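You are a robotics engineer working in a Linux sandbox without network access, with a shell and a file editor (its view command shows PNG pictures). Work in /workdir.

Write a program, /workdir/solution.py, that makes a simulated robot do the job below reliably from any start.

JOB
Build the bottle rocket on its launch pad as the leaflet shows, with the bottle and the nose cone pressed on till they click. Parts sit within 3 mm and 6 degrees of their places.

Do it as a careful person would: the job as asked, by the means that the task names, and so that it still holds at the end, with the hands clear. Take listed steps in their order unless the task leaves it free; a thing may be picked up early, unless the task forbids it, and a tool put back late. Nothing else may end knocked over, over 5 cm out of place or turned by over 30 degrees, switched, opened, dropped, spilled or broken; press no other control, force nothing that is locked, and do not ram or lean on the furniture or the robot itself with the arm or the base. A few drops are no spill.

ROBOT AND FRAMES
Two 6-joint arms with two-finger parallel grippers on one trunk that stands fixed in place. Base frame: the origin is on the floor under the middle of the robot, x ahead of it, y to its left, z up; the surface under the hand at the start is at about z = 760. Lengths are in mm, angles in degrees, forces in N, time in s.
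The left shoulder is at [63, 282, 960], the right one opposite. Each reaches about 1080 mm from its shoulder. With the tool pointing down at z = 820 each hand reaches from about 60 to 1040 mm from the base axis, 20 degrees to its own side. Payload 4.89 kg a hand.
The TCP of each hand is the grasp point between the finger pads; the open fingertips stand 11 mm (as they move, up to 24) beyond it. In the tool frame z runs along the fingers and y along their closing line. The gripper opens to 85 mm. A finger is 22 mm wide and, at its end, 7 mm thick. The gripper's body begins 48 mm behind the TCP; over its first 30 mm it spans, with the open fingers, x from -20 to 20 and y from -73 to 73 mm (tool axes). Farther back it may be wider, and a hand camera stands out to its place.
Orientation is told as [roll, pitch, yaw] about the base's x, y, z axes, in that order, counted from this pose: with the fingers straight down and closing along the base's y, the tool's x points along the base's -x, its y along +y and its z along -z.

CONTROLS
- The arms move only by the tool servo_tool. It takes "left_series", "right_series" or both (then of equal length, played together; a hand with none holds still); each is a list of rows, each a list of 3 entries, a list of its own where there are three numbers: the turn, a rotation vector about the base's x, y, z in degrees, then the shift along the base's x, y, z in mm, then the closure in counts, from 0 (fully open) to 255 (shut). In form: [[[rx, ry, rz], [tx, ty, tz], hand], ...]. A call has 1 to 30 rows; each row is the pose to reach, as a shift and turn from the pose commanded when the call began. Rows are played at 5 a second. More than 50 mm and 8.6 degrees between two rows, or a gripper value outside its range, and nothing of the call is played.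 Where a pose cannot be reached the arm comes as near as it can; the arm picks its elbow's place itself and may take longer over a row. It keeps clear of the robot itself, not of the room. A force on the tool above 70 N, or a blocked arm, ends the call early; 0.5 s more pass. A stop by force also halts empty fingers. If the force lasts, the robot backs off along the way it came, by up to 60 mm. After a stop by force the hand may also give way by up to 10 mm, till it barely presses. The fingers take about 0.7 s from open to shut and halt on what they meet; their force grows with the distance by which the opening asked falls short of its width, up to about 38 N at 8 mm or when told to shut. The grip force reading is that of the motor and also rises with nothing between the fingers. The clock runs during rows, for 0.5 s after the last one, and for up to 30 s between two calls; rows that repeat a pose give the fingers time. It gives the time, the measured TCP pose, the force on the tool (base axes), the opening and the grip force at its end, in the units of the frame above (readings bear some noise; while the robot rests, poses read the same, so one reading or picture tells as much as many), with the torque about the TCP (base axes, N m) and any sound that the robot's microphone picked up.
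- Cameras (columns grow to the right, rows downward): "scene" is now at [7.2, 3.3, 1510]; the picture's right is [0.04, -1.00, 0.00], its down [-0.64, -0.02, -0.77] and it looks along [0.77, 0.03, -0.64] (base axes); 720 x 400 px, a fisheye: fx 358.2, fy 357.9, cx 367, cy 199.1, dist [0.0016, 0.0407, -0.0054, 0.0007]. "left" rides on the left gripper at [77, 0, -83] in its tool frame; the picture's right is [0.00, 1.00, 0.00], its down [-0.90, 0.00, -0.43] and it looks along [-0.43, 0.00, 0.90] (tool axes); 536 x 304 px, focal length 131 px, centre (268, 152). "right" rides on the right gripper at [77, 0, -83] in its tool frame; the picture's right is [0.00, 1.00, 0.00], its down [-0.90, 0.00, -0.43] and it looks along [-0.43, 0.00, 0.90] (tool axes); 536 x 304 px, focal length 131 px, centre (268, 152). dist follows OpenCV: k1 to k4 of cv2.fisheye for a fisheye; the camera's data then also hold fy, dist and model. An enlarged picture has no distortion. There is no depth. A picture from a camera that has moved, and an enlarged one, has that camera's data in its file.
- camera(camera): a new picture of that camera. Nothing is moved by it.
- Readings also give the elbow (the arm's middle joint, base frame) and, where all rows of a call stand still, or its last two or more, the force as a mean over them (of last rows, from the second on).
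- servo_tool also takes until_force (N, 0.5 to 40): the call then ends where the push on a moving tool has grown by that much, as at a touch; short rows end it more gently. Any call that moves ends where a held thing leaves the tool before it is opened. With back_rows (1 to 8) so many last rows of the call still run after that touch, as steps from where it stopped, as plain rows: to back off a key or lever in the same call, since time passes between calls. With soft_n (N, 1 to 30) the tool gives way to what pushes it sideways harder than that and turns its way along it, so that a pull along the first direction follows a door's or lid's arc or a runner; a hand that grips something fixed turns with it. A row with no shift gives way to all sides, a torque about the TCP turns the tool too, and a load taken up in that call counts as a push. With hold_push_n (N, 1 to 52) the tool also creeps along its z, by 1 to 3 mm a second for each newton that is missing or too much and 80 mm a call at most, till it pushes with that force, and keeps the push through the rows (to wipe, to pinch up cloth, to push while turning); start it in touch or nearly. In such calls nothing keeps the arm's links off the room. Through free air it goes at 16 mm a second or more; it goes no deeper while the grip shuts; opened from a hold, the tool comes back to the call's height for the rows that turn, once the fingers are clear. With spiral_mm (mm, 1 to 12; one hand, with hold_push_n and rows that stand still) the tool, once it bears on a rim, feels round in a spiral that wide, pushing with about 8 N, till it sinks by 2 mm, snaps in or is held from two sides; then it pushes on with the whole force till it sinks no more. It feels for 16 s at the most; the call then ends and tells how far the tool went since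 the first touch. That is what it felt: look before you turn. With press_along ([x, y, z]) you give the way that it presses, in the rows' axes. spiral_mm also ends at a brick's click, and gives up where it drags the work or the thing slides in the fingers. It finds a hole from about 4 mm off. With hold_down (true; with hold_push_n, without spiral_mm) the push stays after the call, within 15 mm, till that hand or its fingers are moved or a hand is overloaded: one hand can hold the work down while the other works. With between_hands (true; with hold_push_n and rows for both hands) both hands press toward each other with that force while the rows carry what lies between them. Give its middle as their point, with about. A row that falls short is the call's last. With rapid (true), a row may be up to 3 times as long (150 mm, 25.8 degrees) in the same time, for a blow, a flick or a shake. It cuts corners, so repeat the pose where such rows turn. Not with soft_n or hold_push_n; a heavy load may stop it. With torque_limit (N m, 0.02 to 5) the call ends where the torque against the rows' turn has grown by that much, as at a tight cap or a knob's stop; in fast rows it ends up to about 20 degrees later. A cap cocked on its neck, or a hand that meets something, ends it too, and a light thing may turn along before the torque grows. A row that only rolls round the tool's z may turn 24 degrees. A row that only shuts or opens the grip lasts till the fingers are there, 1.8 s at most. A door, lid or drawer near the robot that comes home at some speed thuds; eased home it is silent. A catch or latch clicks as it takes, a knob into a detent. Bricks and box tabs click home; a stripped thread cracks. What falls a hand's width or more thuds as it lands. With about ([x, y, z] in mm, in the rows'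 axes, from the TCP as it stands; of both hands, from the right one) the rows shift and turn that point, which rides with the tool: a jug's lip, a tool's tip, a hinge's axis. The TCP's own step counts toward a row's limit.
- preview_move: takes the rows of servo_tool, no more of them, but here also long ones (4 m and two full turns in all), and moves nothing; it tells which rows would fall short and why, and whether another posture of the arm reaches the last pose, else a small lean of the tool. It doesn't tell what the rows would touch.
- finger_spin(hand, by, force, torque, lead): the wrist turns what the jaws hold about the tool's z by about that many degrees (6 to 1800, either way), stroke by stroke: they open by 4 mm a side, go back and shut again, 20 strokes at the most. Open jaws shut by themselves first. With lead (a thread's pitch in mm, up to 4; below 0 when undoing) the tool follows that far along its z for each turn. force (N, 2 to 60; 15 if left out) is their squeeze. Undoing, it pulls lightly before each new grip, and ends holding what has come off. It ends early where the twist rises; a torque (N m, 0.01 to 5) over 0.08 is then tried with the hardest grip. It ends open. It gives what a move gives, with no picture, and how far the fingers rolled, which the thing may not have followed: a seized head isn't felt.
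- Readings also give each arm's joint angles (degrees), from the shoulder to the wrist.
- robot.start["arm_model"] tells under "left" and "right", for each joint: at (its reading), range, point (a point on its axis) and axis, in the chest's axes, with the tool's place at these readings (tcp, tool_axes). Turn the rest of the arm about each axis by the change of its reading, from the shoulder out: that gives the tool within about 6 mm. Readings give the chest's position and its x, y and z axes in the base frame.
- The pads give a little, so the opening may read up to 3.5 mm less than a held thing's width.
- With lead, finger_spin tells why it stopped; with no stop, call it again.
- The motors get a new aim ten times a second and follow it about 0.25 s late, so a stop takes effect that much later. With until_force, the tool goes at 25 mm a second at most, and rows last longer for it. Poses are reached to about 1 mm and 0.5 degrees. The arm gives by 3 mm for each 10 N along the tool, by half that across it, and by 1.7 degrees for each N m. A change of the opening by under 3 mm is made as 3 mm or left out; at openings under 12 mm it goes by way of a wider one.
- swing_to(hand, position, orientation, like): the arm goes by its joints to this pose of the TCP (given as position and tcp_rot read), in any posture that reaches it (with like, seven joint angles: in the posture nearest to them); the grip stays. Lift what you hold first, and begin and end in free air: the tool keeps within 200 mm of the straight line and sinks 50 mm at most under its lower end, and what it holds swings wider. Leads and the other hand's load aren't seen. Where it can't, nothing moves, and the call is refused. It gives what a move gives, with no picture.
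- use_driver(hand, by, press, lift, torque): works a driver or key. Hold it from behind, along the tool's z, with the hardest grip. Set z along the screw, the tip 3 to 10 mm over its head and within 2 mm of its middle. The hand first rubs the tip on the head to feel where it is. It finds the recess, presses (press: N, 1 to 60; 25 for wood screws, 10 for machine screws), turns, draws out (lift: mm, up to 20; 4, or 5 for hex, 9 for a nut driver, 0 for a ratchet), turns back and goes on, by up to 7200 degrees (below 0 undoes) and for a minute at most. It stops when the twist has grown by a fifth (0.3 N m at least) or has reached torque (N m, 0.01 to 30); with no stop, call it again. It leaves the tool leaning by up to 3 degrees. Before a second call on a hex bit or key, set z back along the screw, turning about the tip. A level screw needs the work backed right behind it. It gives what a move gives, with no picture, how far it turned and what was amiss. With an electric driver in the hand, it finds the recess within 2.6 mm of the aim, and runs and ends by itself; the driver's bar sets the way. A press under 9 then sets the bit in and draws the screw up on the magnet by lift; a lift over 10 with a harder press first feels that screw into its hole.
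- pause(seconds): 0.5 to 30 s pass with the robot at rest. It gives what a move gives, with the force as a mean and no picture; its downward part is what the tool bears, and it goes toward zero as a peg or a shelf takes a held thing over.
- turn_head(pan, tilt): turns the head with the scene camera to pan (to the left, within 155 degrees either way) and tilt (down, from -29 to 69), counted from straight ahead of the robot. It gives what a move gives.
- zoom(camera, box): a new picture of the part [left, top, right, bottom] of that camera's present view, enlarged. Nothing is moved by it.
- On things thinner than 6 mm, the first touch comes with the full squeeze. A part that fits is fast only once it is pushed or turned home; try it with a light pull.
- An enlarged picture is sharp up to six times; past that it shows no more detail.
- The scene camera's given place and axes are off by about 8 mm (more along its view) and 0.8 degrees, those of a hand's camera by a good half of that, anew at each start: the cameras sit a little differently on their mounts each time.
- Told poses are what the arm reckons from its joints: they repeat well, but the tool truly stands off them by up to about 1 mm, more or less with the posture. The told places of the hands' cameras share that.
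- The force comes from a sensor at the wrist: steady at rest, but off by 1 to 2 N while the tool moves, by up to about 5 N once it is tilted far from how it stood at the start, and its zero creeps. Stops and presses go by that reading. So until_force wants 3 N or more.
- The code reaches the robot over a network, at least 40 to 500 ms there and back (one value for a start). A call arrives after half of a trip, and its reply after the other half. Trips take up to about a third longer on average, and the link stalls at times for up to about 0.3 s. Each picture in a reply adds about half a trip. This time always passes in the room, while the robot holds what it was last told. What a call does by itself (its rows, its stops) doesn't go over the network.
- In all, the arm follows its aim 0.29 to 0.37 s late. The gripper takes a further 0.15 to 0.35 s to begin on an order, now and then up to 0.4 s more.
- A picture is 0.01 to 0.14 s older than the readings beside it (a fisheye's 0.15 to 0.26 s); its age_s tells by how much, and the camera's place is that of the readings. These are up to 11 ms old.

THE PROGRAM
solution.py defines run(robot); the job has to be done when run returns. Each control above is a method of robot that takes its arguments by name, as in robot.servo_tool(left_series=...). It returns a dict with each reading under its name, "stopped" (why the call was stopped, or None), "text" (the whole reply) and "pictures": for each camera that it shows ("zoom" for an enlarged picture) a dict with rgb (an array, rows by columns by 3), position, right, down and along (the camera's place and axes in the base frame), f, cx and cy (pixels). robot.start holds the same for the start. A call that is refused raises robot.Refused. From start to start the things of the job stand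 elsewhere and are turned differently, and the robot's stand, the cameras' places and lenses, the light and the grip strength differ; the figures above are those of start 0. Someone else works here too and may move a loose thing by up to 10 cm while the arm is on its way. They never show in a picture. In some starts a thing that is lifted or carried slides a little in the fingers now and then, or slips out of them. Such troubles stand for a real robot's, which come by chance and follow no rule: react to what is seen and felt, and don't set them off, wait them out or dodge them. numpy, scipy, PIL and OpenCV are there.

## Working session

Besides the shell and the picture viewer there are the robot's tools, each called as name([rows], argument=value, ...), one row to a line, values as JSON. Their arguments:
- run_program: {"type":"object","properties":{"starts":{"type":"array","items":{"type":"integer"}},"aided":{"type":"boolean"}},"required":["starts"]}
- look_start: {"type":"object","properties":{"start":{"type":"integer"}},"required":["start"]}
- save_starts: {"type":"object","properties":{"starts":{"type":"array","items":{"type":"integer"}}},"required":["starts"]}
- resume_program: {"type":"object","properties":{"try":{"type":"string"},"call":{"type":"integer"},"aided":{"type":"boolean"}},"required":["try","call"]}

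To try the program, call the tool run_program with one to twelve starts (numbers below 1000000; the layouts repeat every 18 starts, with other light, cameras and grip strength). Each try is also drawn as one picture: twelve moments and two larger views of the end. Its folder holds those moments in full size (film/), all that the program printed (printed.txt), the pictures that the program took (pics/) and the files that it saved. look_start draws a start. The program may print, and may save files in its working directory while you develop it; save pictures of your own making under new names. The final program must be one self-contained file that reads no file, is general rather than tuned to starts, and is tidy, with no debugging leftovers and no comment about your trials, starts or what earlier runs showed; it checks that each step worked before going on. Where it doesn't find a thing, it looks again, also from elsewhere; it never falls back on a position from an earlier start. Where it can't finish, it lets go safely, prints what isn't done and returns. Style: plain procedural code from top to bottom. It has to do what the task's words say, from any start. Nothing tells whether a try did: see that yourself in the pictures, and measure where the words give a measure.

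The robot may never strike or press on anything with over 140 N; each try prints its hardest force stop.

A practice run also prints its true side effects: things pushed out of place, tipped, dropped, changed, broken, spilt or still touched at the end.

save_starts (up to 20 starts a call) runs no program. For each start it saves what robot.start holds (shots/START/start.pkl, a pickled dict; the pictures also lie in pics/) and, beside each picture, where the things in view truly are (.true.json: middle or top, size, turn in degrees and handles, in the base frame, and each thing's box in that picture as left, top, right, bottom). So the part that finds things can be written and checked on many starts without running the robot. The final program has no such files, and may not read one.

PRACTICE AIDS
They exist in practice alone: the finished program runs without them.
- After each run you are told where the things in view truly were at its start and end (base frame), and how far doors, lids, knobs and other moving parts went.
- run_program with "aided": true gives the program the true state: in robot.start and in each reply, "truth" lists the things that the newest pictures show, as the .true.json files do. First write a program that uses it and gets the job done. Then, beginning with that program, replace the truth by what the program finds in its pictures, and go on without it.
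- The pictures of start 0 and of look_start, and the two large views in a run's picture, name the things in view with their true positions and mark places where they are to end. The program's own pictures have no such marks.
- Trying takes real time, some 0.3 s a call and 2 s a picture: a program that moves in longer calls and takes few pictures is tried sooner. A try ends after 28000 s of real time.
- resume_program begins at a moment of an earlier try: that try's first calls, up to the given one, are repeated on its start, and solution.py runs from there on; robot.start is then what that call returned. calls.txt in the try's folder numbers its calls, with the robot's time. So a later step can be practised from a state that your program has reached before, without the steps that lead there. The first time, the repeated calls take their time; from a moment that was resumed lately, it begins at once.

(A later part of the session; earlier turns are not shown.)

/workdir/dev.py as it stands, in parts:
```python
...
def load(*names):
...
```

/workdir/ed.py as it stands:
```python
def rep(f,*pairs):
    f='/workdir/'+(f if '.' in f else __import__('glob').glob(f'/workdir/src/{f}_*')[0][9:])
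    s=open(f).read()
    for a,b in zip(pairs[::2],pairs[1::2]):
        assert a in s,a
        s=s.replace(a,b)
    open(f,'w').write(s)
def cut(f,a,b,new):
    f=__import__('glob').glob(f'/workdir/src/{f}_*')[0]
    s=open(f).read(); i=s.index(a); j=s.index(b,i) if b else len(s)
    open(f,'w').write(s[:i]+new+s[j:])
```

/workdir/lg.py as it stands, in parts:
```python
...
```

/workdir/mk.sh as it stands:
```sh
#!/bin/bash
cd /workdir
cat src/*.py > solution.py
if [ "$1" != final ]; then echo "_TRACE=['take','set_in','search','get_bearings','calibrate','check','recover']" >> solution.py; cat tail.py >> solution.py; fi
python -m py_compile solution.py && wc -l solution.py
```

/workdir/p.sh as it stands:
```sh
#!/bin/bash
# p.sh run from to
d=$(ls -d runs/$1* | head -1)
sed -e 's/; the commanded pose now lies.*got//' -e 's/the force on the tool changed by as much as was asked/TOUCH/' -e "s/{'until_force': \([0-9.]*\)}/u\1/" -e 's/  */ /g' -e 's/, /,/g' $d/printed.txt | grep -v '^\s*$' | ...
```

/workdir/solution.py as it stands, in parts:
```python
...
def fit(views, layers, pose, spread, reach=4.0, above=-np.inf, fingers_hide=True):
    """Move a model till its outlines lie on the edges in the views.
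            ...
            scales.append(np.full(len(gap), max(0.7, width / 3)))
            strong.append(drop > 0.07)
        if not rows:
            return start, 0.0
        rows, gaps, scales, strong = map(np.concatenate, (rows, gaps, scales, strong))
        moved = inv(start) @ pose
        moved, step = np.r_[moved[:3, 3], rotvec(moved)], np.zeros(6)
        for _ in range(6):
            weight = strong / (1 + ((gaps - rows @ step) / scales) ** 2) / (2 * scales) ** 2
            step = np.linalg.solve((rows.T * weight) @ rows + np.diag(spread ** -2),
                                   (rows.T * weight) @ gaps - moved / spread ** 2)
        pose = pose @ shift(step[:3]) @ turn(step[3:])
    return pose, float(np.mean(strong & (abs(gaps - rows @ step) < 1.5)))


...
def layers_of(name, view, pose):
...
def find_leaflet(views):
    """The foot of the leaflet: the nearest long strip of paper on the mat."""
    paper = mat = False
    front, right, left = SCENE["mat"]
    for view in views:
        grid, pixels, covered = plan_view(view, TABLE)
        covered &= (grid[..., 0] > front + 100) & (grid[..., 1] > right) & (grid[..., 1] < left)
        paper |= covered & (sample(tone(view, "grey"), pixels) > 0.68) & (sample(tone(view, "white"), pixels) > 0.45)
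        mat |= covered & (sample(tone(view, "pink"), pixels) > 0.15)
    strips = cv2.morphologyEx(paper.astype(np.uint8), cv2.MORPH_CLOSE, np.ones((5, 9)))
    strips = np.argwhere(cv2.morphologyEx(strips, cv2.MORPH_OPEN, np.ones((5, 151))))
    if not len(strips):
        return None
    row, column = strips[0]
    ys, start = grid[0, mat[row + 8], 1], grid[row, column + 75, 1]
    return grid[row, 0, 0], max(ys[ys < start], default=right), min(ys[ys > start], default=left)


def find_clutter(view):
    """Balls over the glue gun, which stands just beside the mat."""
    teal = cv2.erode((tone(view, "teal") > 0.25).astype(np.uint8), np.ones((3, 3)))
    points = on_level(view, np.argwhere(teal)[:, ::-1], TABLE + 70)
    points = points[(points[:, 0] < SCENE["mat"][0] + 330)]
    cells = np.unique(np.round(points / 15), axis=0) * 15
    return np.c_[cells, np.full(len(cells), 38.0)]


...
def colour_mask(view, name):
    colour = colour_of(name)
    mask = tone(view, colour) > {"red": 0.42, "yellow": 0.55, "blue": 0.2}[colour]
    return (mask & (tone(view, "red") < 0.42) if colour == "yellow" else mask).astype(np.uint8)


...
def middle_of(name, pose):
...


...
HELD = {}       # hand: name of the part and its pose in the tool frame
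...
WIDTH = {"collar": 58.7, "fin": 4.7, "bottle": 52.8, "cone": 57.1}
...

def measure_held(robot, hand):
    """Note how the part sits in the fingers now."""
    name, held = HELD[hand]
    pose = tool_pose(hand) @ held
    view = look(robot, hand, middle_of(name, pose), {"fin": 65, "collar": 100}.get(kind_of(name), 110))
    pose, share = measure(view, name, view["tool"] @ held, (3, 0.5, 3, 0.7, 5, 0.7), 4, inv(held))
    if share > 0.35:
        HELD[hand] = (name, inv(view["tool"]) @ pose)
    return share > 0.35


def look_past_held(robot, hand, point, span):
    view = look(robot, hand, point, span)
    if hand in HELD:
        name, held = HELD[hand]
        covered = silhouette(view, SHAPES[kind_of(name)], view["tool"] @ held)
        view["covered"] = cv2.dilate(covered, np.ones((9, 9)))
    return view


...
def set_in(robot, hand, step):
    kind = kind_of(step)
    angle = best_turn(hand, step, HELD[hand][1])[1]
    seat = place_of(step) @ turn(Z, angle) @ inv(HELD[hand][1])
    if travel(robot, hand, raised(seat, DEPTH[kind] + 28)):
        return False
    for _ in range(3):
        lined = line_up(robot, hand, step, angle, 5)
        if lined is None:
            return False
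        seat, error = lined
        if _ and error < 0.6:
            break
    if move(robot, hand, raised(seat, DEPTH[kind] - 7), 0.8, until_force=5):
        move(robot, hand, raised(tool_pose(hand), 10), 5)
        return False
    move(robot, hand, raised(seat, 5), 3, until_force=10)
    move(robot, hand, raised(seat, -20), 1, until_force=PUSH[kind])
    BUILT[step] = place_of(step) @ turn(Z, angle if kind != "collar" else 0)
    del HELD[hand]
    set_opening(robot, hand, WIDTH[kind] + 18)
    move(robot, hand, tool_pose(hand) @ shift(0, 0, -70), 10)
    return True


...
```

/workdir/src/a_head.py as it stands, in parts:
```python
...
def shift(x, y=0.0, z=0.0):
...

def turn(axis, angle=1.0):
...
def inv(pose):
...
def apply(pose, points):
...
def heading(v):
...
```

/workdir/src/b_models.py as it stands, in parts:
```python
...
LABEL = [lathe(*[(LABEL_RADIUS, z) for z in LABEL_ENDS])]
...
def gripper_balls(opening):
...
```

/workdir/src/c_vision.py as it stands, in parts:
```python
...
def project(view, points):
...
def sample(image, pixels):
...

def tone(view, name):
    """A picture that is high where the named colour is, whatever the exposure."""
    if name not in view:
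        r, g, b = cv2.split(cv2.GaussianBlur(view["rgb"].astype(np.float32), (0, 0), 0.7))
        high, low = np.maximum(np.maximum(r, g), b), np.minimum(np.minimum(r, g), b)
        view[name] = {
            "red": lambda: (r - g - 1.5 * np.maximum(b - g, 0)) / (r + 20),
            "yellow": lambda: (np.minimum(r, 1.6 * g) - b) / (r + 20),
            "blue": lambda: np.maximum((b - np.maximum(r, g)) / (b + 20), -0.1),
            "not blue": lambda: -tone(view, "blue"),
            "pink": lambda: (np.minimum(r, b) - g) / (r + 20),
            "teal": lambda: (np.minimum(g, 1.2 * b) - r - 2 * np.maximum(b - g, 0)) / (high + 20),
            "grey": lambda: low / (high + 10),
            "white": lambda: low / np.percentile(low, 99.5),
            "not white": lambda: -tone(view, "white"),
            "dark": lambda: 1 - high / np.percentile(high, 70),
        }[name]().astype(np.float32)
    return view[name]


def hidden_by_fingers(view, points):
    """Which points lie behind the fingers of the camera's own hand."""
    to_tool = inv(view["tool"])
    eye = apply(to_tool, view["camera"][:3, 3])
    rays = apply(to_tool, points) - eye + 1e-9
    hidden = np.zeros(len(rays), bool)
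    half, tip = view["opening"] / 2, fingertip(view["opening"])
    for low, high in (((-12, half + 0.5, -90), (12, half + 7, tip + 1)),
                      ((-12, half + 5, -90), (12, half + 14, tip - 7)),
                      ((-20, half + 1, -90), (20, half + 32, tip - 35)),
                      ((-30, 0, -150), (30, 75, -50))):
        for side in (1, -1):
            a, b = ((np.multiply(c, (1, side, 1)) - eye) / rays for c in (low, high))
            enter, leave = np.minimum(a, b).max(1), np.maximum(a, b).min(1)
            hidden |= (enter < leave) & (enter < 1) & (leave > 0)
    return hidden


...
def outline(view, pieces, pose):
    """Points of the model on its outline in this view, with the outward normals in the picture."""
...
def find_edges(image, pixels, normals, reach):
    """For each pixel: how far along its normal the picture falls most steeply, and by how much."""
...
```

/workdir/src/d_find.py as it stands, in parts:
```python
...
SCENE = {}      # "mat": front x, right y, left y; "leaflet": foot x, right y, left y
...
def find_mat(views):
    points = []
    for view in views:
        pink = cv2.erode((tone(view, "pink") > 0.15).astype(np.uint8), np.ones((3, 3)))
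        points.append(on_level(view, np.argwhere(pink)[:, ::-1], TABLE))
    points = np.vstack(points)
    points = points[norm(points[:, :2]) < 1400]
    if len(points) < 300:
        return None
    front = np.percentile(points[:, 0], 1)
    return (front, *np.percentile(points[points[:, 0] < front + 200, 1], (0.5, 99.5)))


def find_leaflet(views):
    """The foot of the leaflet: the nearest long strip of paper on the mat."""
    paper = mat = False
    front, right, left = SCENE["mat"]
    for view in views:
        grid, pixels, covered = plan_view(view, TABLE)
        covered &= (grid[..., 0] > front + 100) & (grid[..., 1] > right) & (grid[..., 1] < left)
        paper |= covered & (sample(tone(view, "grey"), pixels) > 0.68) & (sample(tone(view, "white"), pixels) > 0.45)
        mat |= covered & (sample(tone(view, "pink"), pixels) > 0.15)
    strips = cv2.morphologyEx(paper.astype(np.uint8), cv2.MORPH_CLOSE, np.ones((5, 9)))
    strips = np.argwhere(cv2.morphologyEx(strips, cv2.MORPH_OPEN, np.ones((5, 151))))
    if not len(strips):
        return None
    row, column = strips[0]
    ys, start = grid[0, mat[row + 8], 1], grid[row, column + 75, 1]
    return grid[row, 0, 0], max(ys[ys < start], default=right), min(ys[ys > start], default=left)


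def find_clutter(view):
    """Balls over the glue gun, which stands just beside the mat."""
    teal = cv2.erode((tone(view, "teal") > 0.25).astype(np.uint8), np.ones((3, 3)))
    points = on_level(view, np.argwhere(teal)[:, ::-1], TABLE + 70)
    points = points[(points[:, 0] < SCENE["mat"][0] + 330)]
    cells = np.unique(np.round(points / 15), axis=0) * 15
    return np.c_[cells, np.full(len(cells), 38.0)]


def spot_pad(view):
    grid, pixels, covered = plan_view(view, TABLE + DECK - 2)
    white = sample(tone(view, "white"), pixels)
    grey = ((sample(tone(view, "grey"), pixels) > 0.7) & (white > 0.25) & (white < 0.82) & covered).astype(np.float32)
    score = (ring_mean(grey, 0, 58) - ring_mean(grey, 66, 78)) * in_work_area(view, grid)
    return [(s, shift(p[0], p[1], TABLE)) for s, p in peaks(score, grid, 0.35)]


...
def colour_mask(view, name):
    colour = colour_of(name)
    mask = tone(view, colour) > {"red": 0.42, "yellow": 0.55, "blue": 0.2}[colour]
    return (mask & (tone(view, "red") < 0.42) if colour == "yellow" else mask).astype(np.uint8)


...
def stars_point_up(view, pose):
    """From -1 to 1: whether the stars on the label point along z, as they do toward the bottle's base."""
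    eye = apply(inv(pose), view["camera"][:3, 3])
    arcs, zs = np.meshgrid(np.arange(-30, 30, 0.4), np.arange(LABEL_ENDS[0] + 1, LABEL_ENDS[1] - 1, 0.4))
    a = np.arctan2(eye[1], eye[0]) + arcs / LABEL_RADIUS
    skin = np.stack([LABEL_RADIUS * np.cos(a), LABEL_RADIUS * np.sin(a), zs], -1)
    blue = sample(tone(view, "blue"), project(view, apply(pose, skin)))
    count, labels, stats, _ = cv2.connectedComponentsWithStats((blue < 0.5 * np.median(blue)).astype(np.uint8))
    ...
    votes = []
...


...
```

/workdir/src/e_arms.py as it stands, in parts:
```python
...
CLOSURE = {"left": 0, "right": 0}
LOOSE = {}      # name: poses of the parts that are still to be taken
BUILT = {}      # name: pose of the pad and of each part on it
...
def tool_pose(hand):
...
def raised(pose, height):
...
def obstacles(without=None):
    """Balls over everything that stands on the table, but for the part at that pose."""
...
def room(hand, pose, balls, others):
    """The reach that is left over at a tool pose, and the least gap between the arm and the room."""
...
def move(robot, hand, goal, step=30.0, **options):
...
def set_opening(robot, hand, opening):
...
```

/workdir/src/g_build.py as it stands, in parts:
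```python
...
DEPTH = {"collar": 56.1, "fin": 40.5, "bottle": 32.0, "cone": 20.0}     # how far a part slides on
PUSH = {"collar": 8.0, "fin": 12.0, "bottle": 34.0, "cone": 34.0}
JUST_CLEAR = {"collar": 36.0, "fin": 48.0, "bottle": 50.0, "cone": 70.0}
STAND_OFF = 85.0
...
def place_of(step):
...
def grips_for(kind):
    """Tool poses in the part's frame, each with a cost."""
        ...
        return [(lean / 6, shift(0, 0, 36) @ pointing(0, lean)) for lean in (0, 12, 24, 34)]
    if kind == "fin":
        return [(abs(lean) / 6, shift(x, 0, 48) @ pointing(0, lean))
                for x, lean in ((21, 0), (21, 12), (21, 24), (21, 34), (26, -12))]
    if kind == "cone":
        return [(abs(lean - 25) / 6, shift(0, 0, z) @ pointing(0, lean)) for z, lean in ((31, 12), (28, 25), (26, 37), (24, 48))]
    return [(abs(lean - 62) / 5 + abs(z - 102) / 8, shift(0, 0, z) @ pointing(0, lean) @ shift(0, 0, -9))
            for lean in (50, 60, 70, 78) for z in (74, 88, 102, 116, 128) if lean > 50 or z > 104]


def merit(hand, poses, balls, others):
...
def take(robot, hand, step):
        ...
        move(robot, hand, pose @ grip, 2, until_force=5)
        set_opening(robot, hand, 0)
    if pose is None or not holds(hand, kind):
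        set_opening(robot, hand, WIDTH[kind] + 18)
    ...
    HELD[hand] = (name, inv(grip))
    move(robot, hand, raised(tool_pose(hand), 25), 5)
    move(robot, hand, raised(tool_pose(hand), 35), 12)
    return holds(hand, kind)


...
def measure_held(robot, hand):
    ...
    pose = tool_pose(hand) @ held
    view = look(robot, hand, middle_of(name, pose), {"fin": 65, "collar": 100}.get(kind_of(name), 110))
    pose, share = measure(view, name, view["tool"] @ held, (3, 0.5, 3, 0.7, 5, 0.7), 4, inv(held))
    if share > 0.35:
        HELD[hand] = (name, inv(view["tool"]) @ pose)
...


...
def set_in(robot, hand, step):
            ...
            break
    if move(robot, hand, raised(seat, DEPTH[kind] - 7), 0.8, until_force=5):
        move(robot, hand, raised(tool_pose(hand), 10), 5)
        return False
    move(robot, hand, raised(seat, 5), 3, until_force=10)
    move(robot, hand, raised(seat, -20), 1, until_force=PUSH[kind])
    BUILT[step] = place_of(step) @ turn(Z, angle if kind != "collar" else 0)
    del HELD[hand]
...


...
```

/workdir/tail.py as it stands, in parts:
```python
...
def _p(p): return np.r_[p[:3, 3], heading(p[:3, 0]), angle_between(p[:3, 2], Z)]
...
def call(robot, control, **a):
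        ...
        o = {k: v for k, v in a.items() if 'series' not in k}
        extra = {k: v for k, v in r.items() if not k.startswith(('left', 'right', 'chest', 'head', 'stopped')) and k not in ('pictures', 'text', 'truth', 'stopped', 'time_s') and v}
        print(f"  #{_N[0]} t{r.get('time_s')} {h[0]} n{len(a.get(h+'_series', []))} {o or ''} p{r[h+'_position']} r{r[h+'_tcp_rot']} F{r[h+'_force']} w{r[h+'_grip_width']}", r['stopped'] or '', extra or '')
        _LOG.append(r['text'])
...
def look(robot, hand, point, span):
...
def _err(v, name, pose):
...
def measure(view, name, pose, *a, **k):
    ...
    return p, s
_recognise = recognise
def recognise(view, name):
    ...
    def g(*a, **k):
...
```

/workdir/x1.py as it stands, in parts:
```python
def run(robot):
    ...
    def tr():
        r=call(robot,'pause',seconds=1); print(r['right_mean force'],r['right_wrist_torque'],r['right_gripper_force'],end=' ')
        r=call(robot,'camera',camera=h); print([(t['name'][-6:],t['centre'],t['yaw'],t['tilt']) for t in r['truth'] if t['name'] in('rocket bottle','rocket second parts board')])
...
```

```bash
cd /workdir && python - <<'E'
from ed import *
rep('g','''        set_opening(robot, hand, 0)
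''','''        set_opening(robot, hand, 49.5 if kind == "bottle" else SQUEEZE[kind])
''','''    move(robot, hand, raised(tool_pose(hand), 25), 5)
''','''    move(robot, hand, raised(tool_pose(hand), 25), 2 if kind == "bottle" else 5)
    set_opening(robot, hand, SQUEEZE[kind])
''','JUST_CLEAR = {','SQUEEZE = {"collar": 0.0, "fin": 0.0, "bottle": 45.5, "cone": 50.0}\nJUST_CLEAR = {',
'{"fin": 65, "collar": 100}','{"fin": 85, "collar": 100}',
'''    pose, share = measure(view, name, view["tool"] @ held, (3, 0.5, 3, 0.7, 5, 0.7), 4, inv(held))
''','''    spread = (0.3, 0.3, 0.1, 0.1, 0.1, 0.3) if "fin" in name else (3, 0.5, 3, 0.7, 5, 0.7)
    pose, share = measure(view, name, view["tool"] @ held, spread, 2 if "fin" in name else 4, inv(held))
''',
'''    if move(robot, hand, raised(seat, DEPTH[kind] - 7), 0.8, until_force=5):
''','''    if kind == "fin":
        move(robot, hand, raised(seat, DEPTH[kind] + 1), 2)
        call(robot, "servo_tool", **{hand + "_series": [[[0, 0, 0], [0, 0, 0], CLOSURE[hand]]] * 3},
             hold_push_n=8, spiral_mm=3, press_along=[0, 0, -1])
        if tool_pose(hand)[2, 3] > seat[2, 3] + 30:
            move(robot, hand, raised(tool_pose(hand), 15), 5)
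            return False
    elif move(robot, hand, raised(seat, DEPTH[kind] - 7), 0.8, until_force=5):
''','''    move(robot, hand, raised(seat, 5), 3, until_force=10)
    move(robot, hand, raised(seat, -20), 1, until_force=PUSH[kind])
''','''    if kind != "fin":
        move(robot, hand, raised(seat, 5), 2, until_force=6)
        move(robot, hand, raised(seat, -20), 1, until_force=PUSH[kind])
''','"bottle": 34.0, "cone": 34.0}','"bottle": 25.0, "cone": 25.0}')
rep('tail.py',"""w{r[h+'_grip_width']}\"""","""w{r[h+'_grip_width']}/{r[h+'_gripper_force']:.0f}\"""","'text', 'truth',","'text', 'truth', 'left_mean force',")
E
./mk.sh
```

```text
1101 solution.py
```

run_program(starts=[0,4], aided=true)

```text
start 0: the program ran to its end; ended at 195 s after 94 calls; force stops 0; side effects: none; picture: runs/011_start0/film.png
truly, at the start (base frame, mm): launch pad middle [871.0, 57.0, 802.0], turned -82.0 degrees; fin collar middle [811.0, 206.0, 791.0], turned 140.0 degrees; rocket fin middle [881.0, 324.0, 800.0], turned 5.0 degrees; rocket fin middle [884.0, 284.0, 800.0], turned 5.0 degrees; rocket fin middle [888.0, 244.0, 800.0], turned 5.0 degrees; rocket fin middle [891.0, 204.0, 800.0], turned 5.0 degrees; rocket bottle middle [839.0, -219.0, 794.0], turned 4.0 degrees; nose cone middle [828.0, -117.0, 805.0], turned -90.0 degrees; short bottle sleeve middle [825.0, 455.0, 804.0], turned -90.0 degrees; rocket first parts board middle [845.0, 260.0, 770.0], turned -85.0 degrees; tall bottle sleeve middle [825.0, 585.0, 817.0], turned -90.0 degrees; plain bank tube middle [955.0, 460.0, 810.0], turned -90.0 degrees; glue gun switch middle [865.0, -366.0, 846.0], turned to -12.0 degrees (shut -12.0, open 12.0)
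truly, at the end (base frame, mm): launch pad middle [873.0, 57.0, 802.0], turned -83.0 degrees; fin collar middle [872.0, 57.0, 812.0], turned 89.0 degrees; rocket fin middle [873.0, 105.0, 824.0], turned 89.0 degrees; rocket fin middle [884.0, 284.0, 800.0], turned 5.0 degrees; rocket fin middle [871.0, 10.0, 824.0], turned -91.0 degrees; rocket fin middle [891.0, 205.0, 800.0], turned 5.0 degrees; rocket bottle middle [839.0, -219.0, 794.0], turned 4.0 degrees; nose cone middle [828.0, -117.0, 805.0], turned -90.0 degrees; rocket first parts board middle [845.0, 261.0, 770.0], turned -85.0 degrees; short bottle sleeve middle [825.0, 455.0, 804.0], turned -90.0 degrees; leaflet middle [1067.0, 17.0, 893.0], turned -91.0 degrees; plain bank tube middle [955.0, 460.0, 810.0], turned -90.0 degrees; glue gun switch middle [865.0, -366.0, 846.0], turned to -12.0 degrees (shut -12.0, open 12.0); hot glue gun middle [865.0, -396.0, 815.0], turned 90.0 degrees; glue gun trigger middle [865.0, -405.0, 804.0], slid to -0.0 (shut 0.0, open 10.0); tall bottle sleeve middle [825.0, 585.0, 817.0], turned -90.0 degrees
truly, parts that move: glue gun switch turns from -12 (shut) to 12 (open) degrees: -12 at the start, -12 to -12 on the way, -12 at the end; glue gun trigger slides from 0 (shut) to 10 (open) mm: -0 at the start, -0 to -0 on the way, -0 at the end
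H left yellow fin -> True
CHOOSE_GRIP left yellow fin at the back -> None
TAKE left yellow fin at the back -> False
  #89 t191.6 l n2  p[838.9, 209.4, 1037.2] r[-0.1, -14.9, 0.2] F[0.0, -0.1, 0.1] w22.8/0  
    rec#91 yellow fin [860.8 282.3 769.    5.2   0. ] err[ 0.8  0.5 -0.   0.2] tilt0 [868.2 201.8 769.    6.2   0. ] err[ 1.2 -0.5  0.   1.2] tilt0
SEARCH left yellow fin -> True
CHOOSE_GRIP left yellow fin at the back -> None
TAKE left yellow fin at the back -> False
  #92 t194.2 l n2  p[839.9, 210.5, 1038.1] r[-0.1, -14.9, 0.2] F[0.0, -0.8, 0.4] w22.8/0  
    rec#94 yellow fin [860.8 282.3 769.    5.1   0. ] err[ 0.8  0.5 -0.   0.1] tilt0 [868.4 201.9 769.    6.2   0. ] err[ 1.3 -0.5 -0.   1.2] tilt0
SEARCH left yellow fin -> True
CHOOSE_GRIP left yellow fin at the back -> None
TAKE left yellow fin at the back -> False
Not done: yellow fin at the back
                                                                                                                                                                                                                                                                                                                                                                                                                                                                                                                                                                                                                                                                                                                                                                                                                                                                                                                                                                                                                                                                                                                                                                                                                                                                                                                                                                                                                                                                                                                                                                                           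                                                                     END ['red fin on the left'] 94

start 4: the program ran to its end; ended at 334 s after 184 calls; force stops 0; side effects: rocket bottle is still touched; picture: runs/011_start4/film.png
truly, at the start (base frame, mm): launch pad middle [790.0, 39.0, 802.0], turned -78.0 degrees; fin collar middle [765.0, 229.0, 791.0], turned -83.0 degrees; rocket fin middle [842.0, 299.0, 800.0], turned 7.0 degrees; rocket fin middle [847.0, 260.0, 800.0], turned 7.0 degrees; rocket fin middle [851.0, 220.0, 800.0], turned 7.0 degrees; rocket fin middle [856.0, 180.0, 800.0], turned 7.0 degrees; rocket bottle middle [853.0, -205.0, 842.0], turned -86.0 degrees; nose cone middle [781.0, -130.0, 805.0], turned -86.0 degrees; short bottle sleeve middle [775.0, 455.0, 804.0], turned -90.0 degrees; rocket first parts board middle [808.0, 235.0, 770.0], turned -83.0 degrees; rocket second parts board middle [816.0, -165.0, 772.0], turned -86.0 degrees; glue gun switch middle [815.0, -366.0, 846.0], turned to -12.0 degrees (shut -12.0, open 12.0); tall bottle sleeve middle [775.0, 585.0, 817.0], turned -90.0 degrees
truly, at the end (base frame, mm): launch pad middle [791.0, 39.0, 802.0], turned -80.0 degrees; fin collar middle [791.0, 38.0, 812.0], turned -92.0 degrees; rocket fin middle [789.0, -9.0, 824.0], turned -92.0 degrees; rocket fin middle [839.0, 37.0, 824.0], turned -2.0 degrees; rocket fin middle [793.0, 86.0, 824.0], turned 88.0 degrees; rocket fin middle [743.0, 40.0, 824.0], turned 178.0 degrees; rocket bottle middle [786.0, 36.0, 928.0], turned -60.0 degrees; nose cone middle [781.0, -130.0, 805.0], turned -86.0 degrees; leaflet middle [1020.0, 10.0, 893.0], turned -90.0 degrees; rocket second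 parts board middle [816.0, -165.0, 772.0], turned -86.0 degrees; rocket first parts board middle [808.0, 235.0, 770.0], turned -83.0 degrees; short bottle sleeve middle [775.0, 455.0, 804.0], turned -90.0 degrees; tall bottle sleeve middle [775.0, 585.0, 817.0], turned -90.0 degrees; glue gun switch middle [815.0, -366.0, 846.0], turned to -12.0 degrees (shut -12.0, open 12.0); coin dish middle [985.0, -310.0, 768.0], turned -90.0 degrees
truly, parts that move: glue gun switch turns from -12 (shut) to 12 (open) degrees: -12 at the start, -12 to -12 on the way, -12 at the end; glue gun trigger slides from 0 (shut) to 10 (open) mm: -0 at the start, -0 to -0 on the way, -0 at the end
-0.2] share 0.68 err[0.  0.1 0.4 0. ] tilt0
  #179 t327.7 r n4  p[780.7, 33.7, 959.0] r[1.0, -59.9, 27.2] F[-0.7, -1.5, 1.1] w50.1/11  
    see#180 bottle [790.6  38.4 851.4  27.8   0.2] moved[-0.   0.2  0. ] share 0.77 err[ 4.4  1.6 -1.1  0. ] tilt0
    see#181 collar [791.   38.4 790.3  -2.    0.2] moved[-0.   0.3  0.4] share 0.60 err[-0.1  0.4  0.8  0. ] tilt0
  #182 t329.1 r n2  p[781.2, 32.9, 958.8] r[1.6, -60.0, 27.0] F[-0.5, -1.7, 0.8] w50.1/11  
  #183 t332.7 r n16 {'until_force': 5} p[781.5, 32.6, 951.5] r[1.4, -60.1, 27.1] F[0.2, -2.1, 1.6] w50.1/11 stopped in row 15 (right hand): the force on the tool changed by as much as was asked; the commanded pose now lies on the row's line, as far along as the tool got 
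  #184 t334.0 r n3  p[781.4, 32.5, 961.3] r[1.6, -60.0, 27.0] F[-0.4, -1.4, 0.5] w50.1/11  
SET_IN right bottle -> False
Not done: bottle
                                                                                                                                                                                                                                                                                                                                                                                                                                                                                                                                                                                                                                                                                                                                                                                                                                                                                                                                                                                                                                                                                                                                                                                                                                                                                                                                                                                                                                                                                                                                                                                                                                                                END ['yellow fin in front'] 184
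```

```bash
cd /workdir && ./p.sh 011_start4 136 165; ./p.sh 011_start0 48 62; python v.py 011_start4 142 145 151 152 154 155
```

```text
 #136 t281.4 r n11 u5 p[846.9,-205.3,875.6] r[-0.1,-59.6,2.6] F[0.8,-1.2,0.6] w71.1/0 
 see#137 bottle [ 855.2 -205.2 768.9 3.1 0. ] moved[ 0.7 -0.7 0. ] share 0.88 err[ 2.2 -0.2 0.4 0. ] tilt0
 #138 t282.7 r n2 u5 p[848.3,-205.0,875.4] r[0.9,-60.1,1.7] F[0.3,-1.6,0.3] w71.1/0 
 #139 t284.8 r n5 p[848.2,-205.0,875.5] r[1.0,-60.1,1.7] F[0.4,-2.0,0.8] w51.3/4 
 #140 t288.4 r n14 p[848.3,-205.2,900.2] r[0.9,-60.1,1.7] F[0.4,-1.3,0.5] w51.3/3 
 #141 t290.5 r n5 p[848.3,-205.2,900.2] r[0.9,-60.1,1.7] F[0.4,-1.3,0.3] w50.1/11 
 #142 t292.1 r n4 p[847.7,-205.1,935.5] r[1.0,-60.1,1.7] F[0.9,-1.3,0.5] w50.1/11 
TAKE right bottle -> True
 #143 t295.0 r n11 p[785.2,35.7,980.4] r[-0.3,-59.9,25.3] F[-0.2,-1.8,1.0] w50.1/11 
 see#144 bottle [795.4 38.4 872.8 25. 1. ] moved[ 3.3 -0.1 -1.1] share 0.76 err[ 5. 1.7 -0.7 0. ] tilt1
 see#145 collar [791.1 38.2 790.3 -2. 0.1] moved[-0.4 -0.1 0.8] share 0.70 err[0.1 0.2 0.8 0. ] tilt0
 #146 t296.8 r n4 p[781.2,32.3,958.3] r[1.1,-60.1,27.0] F[-0.3,-1.3,0.9] w50.1/11 
 see#147 bottle [791.5 37.1 850.7 27.9 0.4] moved[ 0.5 0.1 -0. ] share 0.78 err[ 5.1 2.3 -0.8 0. ] tilt0
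 see#148 collar [791.1 38.3 790.1 -2. 0.2] moved[-0. 0. -0.2] share 0.60 err[ 0. 0.2 0.6 -0. ] tilt0
 #149 t298.2 r n2 p[781.3,33.6,958.3] r[1.1,-60.1,27.0] F[-0.7,-1.3,0.6] w50.1/11 
 see#150 bottle [791.5 38.3 850.7 27.9 0.3] moved[-0.1 -0.1 -0. ] share 0.78 err[ 5.2 2.6 -0.8 0. ] tilt0
 see#151 collar [791.4 38.5 790.2 -2. 0.3] moved[0.3 0.3 0.1] share 0.60 err[0.3 0.5 0.7 0. ] tilt0
 #152 t299.6 r n2 p[781.2,33.2,959.3] r[2.0,-60.3,26.7] F[-0.4,-1.6,0.4] w50.1/11 
 #153 t303.3 r n17 u5 p[781.0,33.0,951.7] r[2.1,-60.5,26.4] F[-0.2,-1.6,2.0] w50.1/12 stopped in row 16 (right hand): TOUCH 
 #154 t304.6 r n3 p[781.3,32.9,961.3] r[1.8,-60.0,26.6] F[0.0,-1.4,0.0] w50.1/11 
SET_IN right bottle -> False
 #155 t305.8 r n2 p[781.2,32.9,982.4] r[1.4,-60.3,26.9] F[-0.1,-1.9,0.3] w50.1/11 
 see#156 bottle [791.7 38. 874.8 28.1 0.4] moved[ 0. -0.1 -0. ] share 0.77 err[ 5.2 2.1 -0.7 0. ] tilt0
 see#157 collar [791.1 38.2 790.3 -1.9 0.1] moved[-0.3 -0.3 0.1] share 0.68 err[0. 0.2 0.8 0.1] tilt0
 #158 t307.6 r n4 p[781.4,32.9,958.5] r[1.7,-59.9,26.6] F[-0.3,-1.5,0.7] w50.1/11 
 see#159 bottle [791.1 38.3 850.9 28. 0.2] moved[0.2 0.4 0.1] share 0.80 err[ 5.1 2.1 -0.6 0. ] tilt0
 see#160 collar [791.3 38.3 790.3 -2. 0.2] moved[0.2 0. 0. ] share 0.60 err[0.2 0.2 0.8 0. ] tilt0
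 #161 t309.0 r n2 p[781.4,32.9,958.5] r[1.7,-59.9,26.6] F[-0.1,-1.5,0.5] w50.1/11 
 #162 t312.6 r n16 u5 p[780.8,33.6,951.5] r[1.3,-60.4,27.0] F[0.8,-2.0,1.8] w50.1/11 stopped in row 15 (right hand): TOUCH 
 #163 t313.9 r n3 p[780.7,33.5,961.3] r[1.4,-60.3,27.0] F[0.0,-1.0,0.4] w50.1/11 
SET_IN right bottle -> False
 #164 t315.1 r n2 p[780.8,32.5,981.9] r[1.8,-59.8,26.6] F[0.0,-0.8,0.6] w50.1/12 
 see#165 bottle [790.3 37.6 874.3 28. 0. ] moved[-0.1 -0.3 -0. ] share 0.79 err[ 4.4 2.6 -1.2 0. ] tilt0
 #48 t83.8 l n11 u5 p[885.2,243.0,817.1] r[-0.3,-23.6,5.4] F[0.1,0.8,0.5] w22.4/0 
 see#49 red fin [863.9 241.2 769.1 5.4 0. ] moved[-0.1 -0.2 0. ] share 0.99 err[-0.1 -0.5 0.1 0.4] tilt0
 #50 t85.7 l n2 u5 p[885.0,243.8,817.3] r[0.3,-24.2,5.2] F[0.4,0.5,0.0] w22.4/0 
 #51 t88.2 l n5 p[885.0,243.7,817.3] r[0.2,-24.2,5.2] F[0.9,-0.4,0.5] w4.8/35 
 #52 t90.3 l n6 p[884.8,243.8,842.0] r[0.3,-24.2,5.2] F[0.2,0.0,-0.6] w4.8/35 
 #53 t92.1 l n4 p[884.4,243.5,877.0] r[0.3,-24.2,5.2] F[0.7,-0.2,-0.2] w4.8/36 
TAKE left red fin on the right -> True
 #54 t96.9 l n19 p[870.8,10.7,909.5] r[0.0,-24.0,-90.0] F[1.3,-0.5,0.1] w5.2/35 
 see#55 red fin [870.6 31.4 861.7 -90. 0.1] moved[-0.2 -0.3 0.2] share 0.83 err[-0.4 -0.7 -0.3 -0. ] tilt0
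 see#56 collar [871. 56.4 790.3 0.1 0.3] moved[-0.2 0.5 0.3] share 0.86 err[-0.1 -0.6 0.8 0.1] tilt0
 #57 t99.7 l n4 p[871.4,12.1,886.6] r[0.0,-24.0,-90.0] F[1.0,-0.5,0.7] w4.8/35 
 see#58 red fin [871.2 32.7 838.8 -90. 0.1] moved[-0. -0.1 0. ] share 0.84 err[ 0.2 -1.4 -0.2 0. ] tilt0
 see#59 collar [871.1 56.7 790.5 0.1 0.3] moved[0.2 0.3 0.2] share 0.84 err[ 0. -0.4 1. 0.1] tilt0
 #60 t102.2 l n2 p[871.4,12.1,886.9] r[0.6,-23.5,-90.2] F[0.7,-1.1,0.4] w4.8/35 
 #61 t103.9 l n4 p[871.2,11.9,882.8] r[0.0,-24.0,-90.0] F[0.5,-1.1,0.2] w4.8/35 
 #62 t124.0 l n3 {'hold_push_n': 8,'spiral_mm': 3,'press_along': [0,0,-1]} p[868.9,11.7,839.8] r[0.5,-23.8,-91.2] F[5.7,-1.8,8.0] w5.2/35 {'the left tool went since the first touch': [-2.3,0.0,-0.5]}
```

View /workdir/o.png

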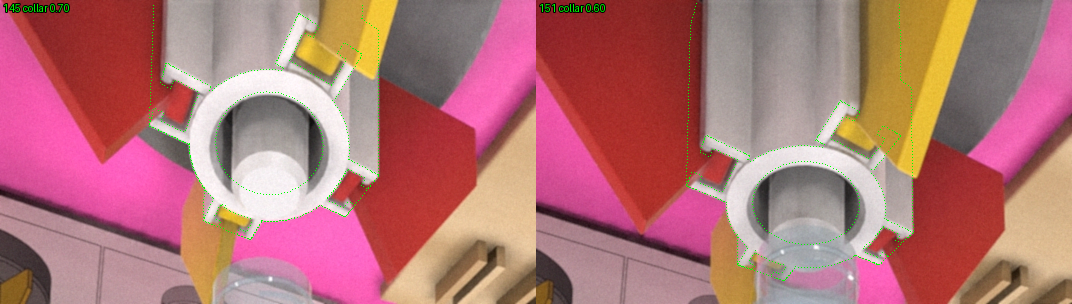

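```bash
cd /workdir && python v.py 011_start4 134 137 144 150
```

```text
(no output)
```

View /workdir/o.png

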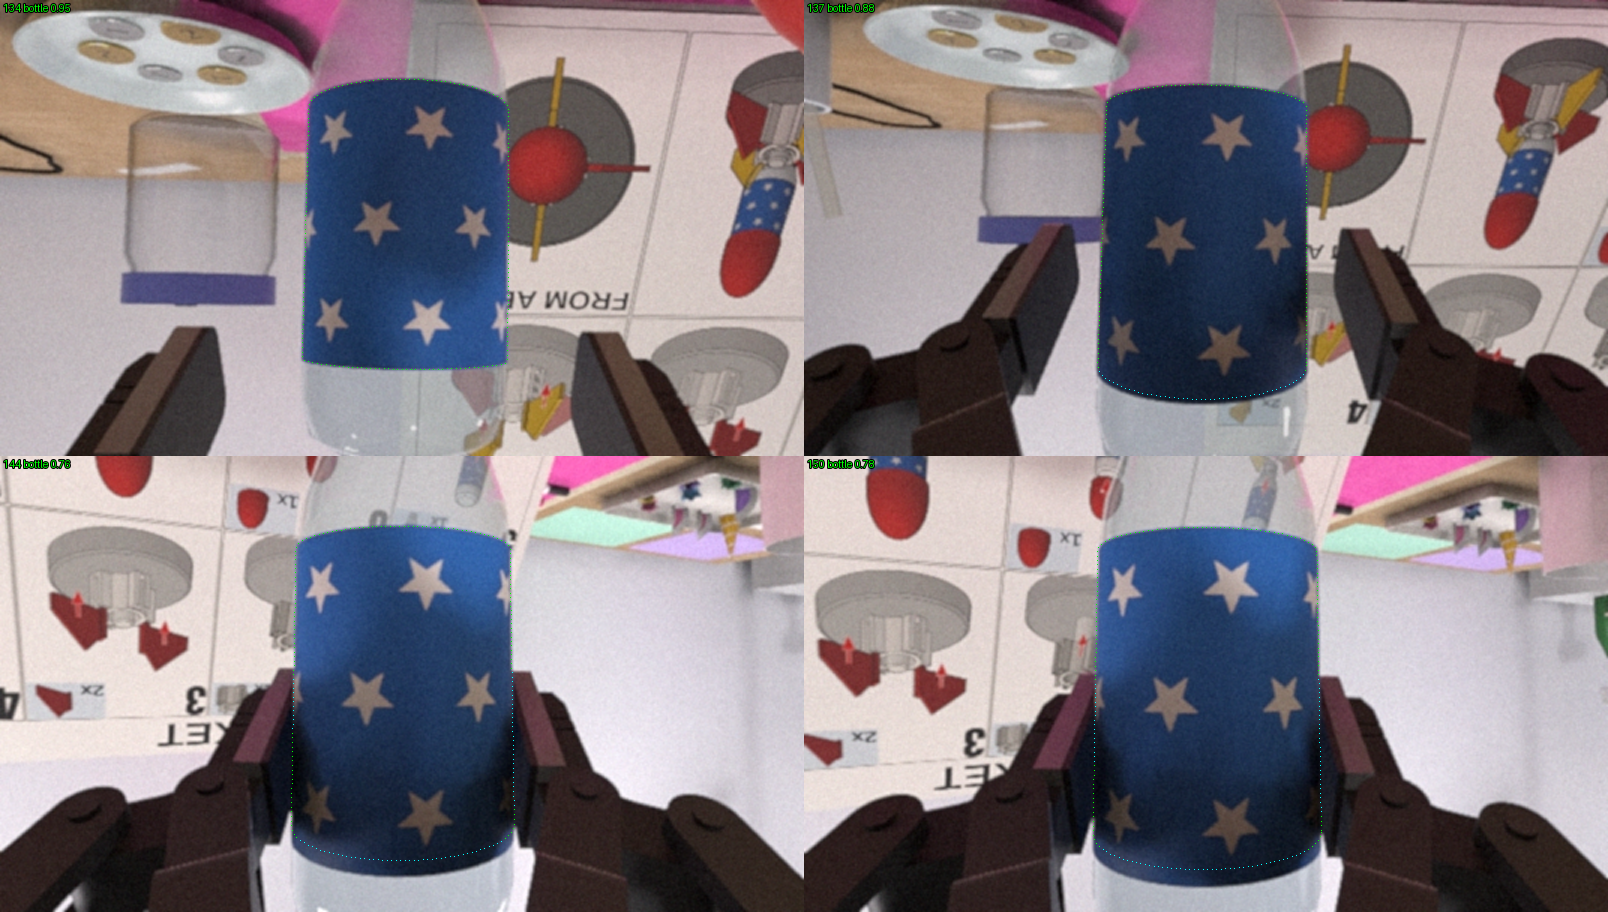

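```bash
cd /workdir && python - <<'E'
from ed import *
rep('c','''                      ((-30, 0, -150), (30, 75, -50))):''','''                      ((-21, 0, -150), (21, 75, -50))):''')
E
cat > t9.py <<'E'
from dev import *
import dev
load('d_find'); from dev import *
L=pickle.load(open(f'runs/011_start4/log.pkl','rb'))
for v in L['views']:
    if 'args' in v and v['fits'][0][0]=='bottle' and v['n']<160:
        t=[t for t in v['truth'] if t['name']=='rocket bottle'][0]
        p=v['fits'][0][2]; az=heading(v['tool'][:3,2])
        p=shift(t['centre'])@shift(0,0,.5)@turn(Z,az)@shift(0,0,-73.5)
        P,n=outline(v,LABEL,p); px=project(v,apply(p,P)); g,d=find_edges(tone(v,'blue'),px,n,10)
        mm=apply(inv(v['camera'])@p,P)[:,2]/v['f']; g=g*mm; ok=(d>.15)&~hidden_by_fingers(v,apply(p,P))
        out=[]
        for lo,hi in((61,75),(75,90),(90,105),(105,124)):
            out.append([np.median(g[ok&(P[:,2]>lo)&(P[:,2]<hi)&(P[:,1]*s>0)]) for s in(1,-1)])
        print(v['n'],v['opening'],np.array(out).ravel(),'rims',np.array([np.median(g[ok&(abs(P[:,2]-z)<.01)&(abs(P[:,1])<15)]) for z in (60,125)]))
E
python t9.py 2>/dev/null
```

```text
134 71.1 [-1.1  -0.75  0.38 -0.61 -0.09 -0.64  0.09 -0.62] rims [-0.47 -0.32]
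137 71.1 [-0.67 -0.06 -0.24 -0.18 -0.87 -0.39 -1.04 -0.28] rims [-0.55 -0.34]
144 50.1 [-3.21 -0.56 -1.71 -0.72 -0.92 -0.12  0.06  2.83] rims [-0.26 -0.63]
147 50.1 [-2.84 -1.04 -1.47 -0.91 -0.91 -0.04   nan  2.78] rims [-0.12 -0.67]
150 50.1 [-2.68 -1.27 -1.27 -1.15 -0.72 -2.47 -1.35 -1.74] rims [-0.15 -0.81]
156 50.1 [-3.08 -0.73 -1.67 -0.6  -1.15  0.22   nan -1.13] rims [-0.12 -0.58]
159 50.1 [-3.07 -0.78 -1.66 -0.55 -1.21  0.34   nan -0.99] rims [-0.33 -0.48]
```

```bash
cd /workdir && python - <<'E'
from ed import *
cut('c','def tone(','def hidden_by_fingers','''def tone(view, name):
    """A picture that is high where the named colour is, scaled to the exposure."""
    if name.startswith("not "):
        return -tone(view, name[4:])
    if name not in view:
        r, g, b = cv2.split(cv2.GaussianBlur(view["rgb"].astype(np.float32), (0, 0), 0.7))
        high, low = np.maximum(np.maximum(r, g), b), np.minimum(np.minimum(r, g), b)
        level = float(np.percentile(low, 99.5) if name == "white" else np.percentile(high, 90))
        view[name] = {
            "red": r - g - 1.5 * np.maximum(b - g, 0),
            "yellow": np.minimum(r, 1.6 * g) - b,
            "blue": b - np.maximum(r, g),
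            "pink": np.minimum(r, b) - g,
            "teal": np.minimum(g, 1.2 * b) - r - 2 * np.maximum(b - g, 0),
            "grey": low - high,
            "white": low,
            "bright": high,
        }[name] / max(level, 1.0)
    return view[name]


def hue(view, name):
    """Like tone, but the same in light and shade."""
    return tone(view, name) / (tone(view, "bright") + 0.09)


''')
rep('d','tone(view, "pink")','hue(view, "pink")','tone(view, "teal")','hue(view, "teal")','sample(tone(view, "grey"), pixels) > 0.68','sample(hue(view, "grey"), pixels) > -0.26','sample(tone(view, "grey"), pixels) > 0.7)','sample(hue(view, "grey"), pixels) > -0.22)','mask = tone(view, colour)','mask = hue(view, colour)','tone(view, "red") < 0.42','hue(view, "red") < 0.42','blue = sample(tone(view, "blue")','blue = sample(hue(view, "blue")')
rep('f','"dark"','"not bright"'); rep('dev.py',"'dark'","'not bright'")
E
python t9.py 2>/dev/null; python t6.py | grep -v "  s \|collar"
cat > t10.py <<'E'
from dev import *
import dev
load('d_find','e_arms','f_look','g_build'); from dev import *
L=pickle.load(open(f'runs/011_start0/log.pkl','rb'))
SCENE.update(L['scene']); BUILT.update(L['built']); LOOSE.update(L['loose']); print(SCENE,{k:len(v) for k,v in LOOSE.items()})
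for c,g in grips_for('fin'):
    t=place_of('yellow fin at the back')@g
    print([np.array(room('left',x,gripper_balls(11),obstacles())) for x in (t,raised(t,70))],[np.array(room('left',p@g,gripper_balls(23),obstacles(p))) for p in LOOSE.get('yellow fin',[])])
E
python t10.py
```

```text
134 71.1 [ 0.29 -0.53  0.29 -0.42  0.05 -0.48  0.11 -0.45] rims [-0.34 -0.18]
137 71.1 [-0.06  0.13  3.1   0.06 -0.61 -0.04  0.58 -0.17] rims [-0.4   0.12]
144 50.1 [-2.4  -0.55 -1.52 -0.72 -0.86 -2.22   nan   nan] rims [-0.21   nan]
147 50.1 [-3.18 -1.03 -0.98 -0.94 -0.82 -2.23   nan   nan] rims [-0.06   nan]
150 50.1 [-2.97 -1.26 -0.85 -1.16 -0.63 -2.42   nan   nan] rims [-0.1  nan]
156 50.1 [-3.06 -0.73 -1.48 -0.66 -1.09 -1.97   nan   nan] rims [-0.07   nan]
159 50.1 [-3.21 -0.8  -1.3  -0.59 -1.12 -1.91   nan   nan] rims [-0.27   nan]
005_start1 [ 778.54 -281.68  382.65]
 leaflet [ 971.54 -215.68  215.32] [0, 21]
   red fin [[-0.3, 1.1, -0.0, 0.0], [-0.3, 0.8, 0.0, 1.1]] 0.1 
   yellow fin [[0.2, 0.5, -0.0, -0.2], [0.3, 0.9, 0.0, 0.1]] 0.1 
   pad [[0.6, 1.0, 1.1, 0.0]] 0.2 
   bottle [[0.1, -0.3, 0.5, 0.0]] 0.1 0.64
   bottle [[0.3, 0.2, -0.2, 0.0]] 0.1 0.56
   bottle [[0.5, -0.4, 0.6, 0.0]] 0.1 0.55
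   cone [[0.4, -0.3, 0.2, 0.0]] 0.1 
   pad [[0.4, -0.0, 1.0, 0.0]] 0.2 
005_start2 [ 626.79 -239.67  391.22]
 leaflet [ 827.79 -204.67  222.33] [0, 25]
   red fin [[0.2, -0.7, 0.0, -0.8], [0.8, 0.4, 0.0, 0.3]] 0.1 
   yellow fin [[1.0, -0.5, 0.0, -1.0], [0.3, 0.4, 0.0, -0.4]] 0.1 
   pad [[-0.0, -0.3, 1.8, 0.0]] 0.2 
   bottle [[-0.3, 0.3, 0.1, 0.0]] 0.1 0.71
   bottle [[-0.7, -0.1, -0.2, 0.0]] 0.1 0.58
   bottle [[-0.6, 0.3, 0.3, 0.0]] 0.1 0.71
   cone [[-0.9, 0.3, 0.4, 0.0]] 0.1 
   pad [[-1.0, 0.2, 1.0, 0.0]] 0.2 
005_start4 [ 729.81 -283.09  392.84]
 leaflet [ 927.81 -213.09  220.91] [0, 24]
   red fin [[0.1, -0.4, 0.0, 0.8], [1.0, -0.6, 0.0, -0.1]] 0.1 
   yellow fin [[0.9, -0.1, 0.0, -0.3], [-0.3, -1.0, 0.0, 0.3]] 0.1 
   pad [[0.5, 0.1, 1.2, 0.0]] 0.2 
   bottle [[0.6, -0.1, 0.5, 0.0]] 0.1 0.44
   cone [[0.5, 0.4, 0.1, 0.0]] 0.0 
   pad [[0.5, 0.4, 1.3, 0.0]] 0.2 
005_start8 [ 624.73 -385.44  286.33]
 leaflet [ 823.73 -302.44  121.56] [0, 30]
   red fin [[1.6, 0.3, 0.0, 0.7], [1.3, -0.4, 0.0, -0.1]] 0.2 
   yellow fin [[1.4, -0.0, 0.0, -0.3], [0.7, 0.4, 0.0, 0.1]] 0.1 
   pad [[0.0, 0.3, 1.5, 0.0]] 0.2 
   bottle [[-1.8, 0.9, 0.7, 0.0]] 0.1 0.71
   bottle [[-1.4, -0.3, 0.2, 0.0]] 0.1 0.63
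   bottle [[-1.4, 1.1, 0.1, 0.0]] 0.1 0.65
   cone [[-1.5, 0.6, -0.2, 0.0]] 0.1 
   pad [[-1.5, -0.0, 0.5, 0.0]] 0.2 
{'mat': (np.float64(778.0236300290585), np.float64(-284.56228022913467), np.float64(383.69678883878817)), 'leaflet': (np.float64(879.0236300290585), np.float64(-2.5622802291346716), np.float64(116.43771977086533))} {'collar': 0, 'red fin': 0, 'bottle': 1, 'cone': 1}
[array([-14.42, -13.2 ]), array([-27.66,  21.8 ])] []
[array([ 34.79, -15.69]), array([23.  , 19.31])] []
[array([ 77.87, -17.39]), array([68.7 , 17.61])] []
[array([106.77, -18.16]), array([100.69,  16.84])] []
[array([-71.51, -14.35]), array([-85.1 ,  20.65])] []
```

```bash
cd /workdir && python - <<'E'
from ed import *
rep('c','"blue": b - np.maximum(r, g),','"blue": 2 * (b - np.maximum(r, g)),','''/ (2 * scales) ** 2
''','''/ (2 * scales) ** 2 * min(1, 60 / len(gaps))
''')
rep('d','"blue": 0.2}','"blue": 0.4}')
cut('d','    strips = cv2.morphologyEx(paper','def find_clutter','''    edge = paper[6:] & ~paper[:-6]
    length = np.convolve(edge.sum(1), np.ones(5) / 5, "same")
    if length.max() < 120:
        return None
    row = length.argmax() + 3
    ys, middle = grid[0, mat[row + 8], 1], np.median(grid[0, edge[row - 3], 1])
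    return grid[row, 0, 0], max(ys[ys < middle], default=right), min(ys[ys > middle], default=left)


''')
rep('d','the nearest long strip of paper on the mat','the longest straight edge of paper on the mat')
cut('g','def measure_held','def look_past_held','''def measure_held(robot, hand):
    """Note how the part sits in the fingers now."""
    name, held = HELD[hand]
    view = look(robot, hand, middle_of(name, tool_pose(hand) @ held), 85 if "fin" in name else 115)
    squash = np.diag([1, min(1, (view["opening"] + 0.8) / WIDTH["bottle"]) if name == "bottle" else 1, 1, 1])
    spread = (0.3, 0.3, 0.1, 0.1, 0.1, 0.3) if "fin" in name else (3, 0.5, 3, 0.7, 5, 0.7)
    layers = [([apply(squash @ held, piece) for piece in pieces], colour)
              for pieces, colour in layers_of(name, view, view["tool"] @ held)]
    tool, share = fit([view], layers, view["tool"], spread, 2 if "fin" in name else 4)
    report(view, name, view["tool"] @ held, tool @ held, share)  # DEV
    if share > 0.35:
        HELD[hand] = (name, inv(view["tool"]) @ tool @ held)
    return share > 0.35


''')
cut('g','    if kind == "fin":\n        move(robot, hand, raised(seat, DEPTH[kind] + 1)','    BUILT[step] =','''    move(robot, hand, raised(seat, 3), 1.2, until_force=5)
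    if tool_pose(hand)[2, 3] > seat[2, 3] + 7:
        call(robot, "servo_tool", **{hand + "_series": [[[0, 0, 0], [0, 0, 0], CLOSURE[hand]]] * 3},
             hold_push_n=8, spiral_mm=4, press_along=[0, 0, -1])
    if tool_pose(hand)[2, 3] > seat[2, 3] + 7:
        move(robot, hand, raised(seat, DEPTH[kind] + 10), 5)
        return False
    move(robot, hand, raised(tool_pose(hand), -22), 1, until_force=PUSH[kind])
''')
rep('tail.py','''_recognise = recognise''','''def report(view, name, pose, p, s):
    print(f"    held#{view.get('n')} {name} {_p(p)} moved{(p - pose)[:3, 3]} share {s:.2f} {_err(view, name, p)}")
    view['fits'].append((name, pose, p, s))
_recognise = recognise''')
rep('mk.sh','''cat src/*.py > solution.py
''','''cat src/*.py > solution.py
if [ "$1" = final ]; then sed -i '/# DEV$/d' solution.py; fi
''')
E
python t6.py | grep "leaf\|  pad"; ./mk.sh
```

```text
 leaflet [ 970.54 -214.68  216.32] [0, 21]
   pad [[1.0, 1.4, 0.8, 0.0]] 0.2 
   pad [[0.5, 0.0, 0.8, 0.0]] 0.2 
 leaflet [ 826.79 -204.67  222.33] [0, 25]
   pad [[0.6, -0.3, 1.1, 0.0]] 0.2 
   pad [[-0.9, 0.3, 0.8, 0.0]] 0.1 
 leaflet [ 927.81 -211.09  221.91] [0, 23]
   pad [[0.8, 0.3, 0.9, 0.0]] 0.2 
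   pad [[0.4, 0.8, 0.8, 0.0]] 0.2 
 leaflet [ 821.73 -302.44  120.56] [0, 28]
   pad [[0.2, 0.1, 1.0, 0.0]] 0.2 
   pad [[-1.7, -0.5, 0.3, 0.0]] 0.2 
1108 solution.py
```

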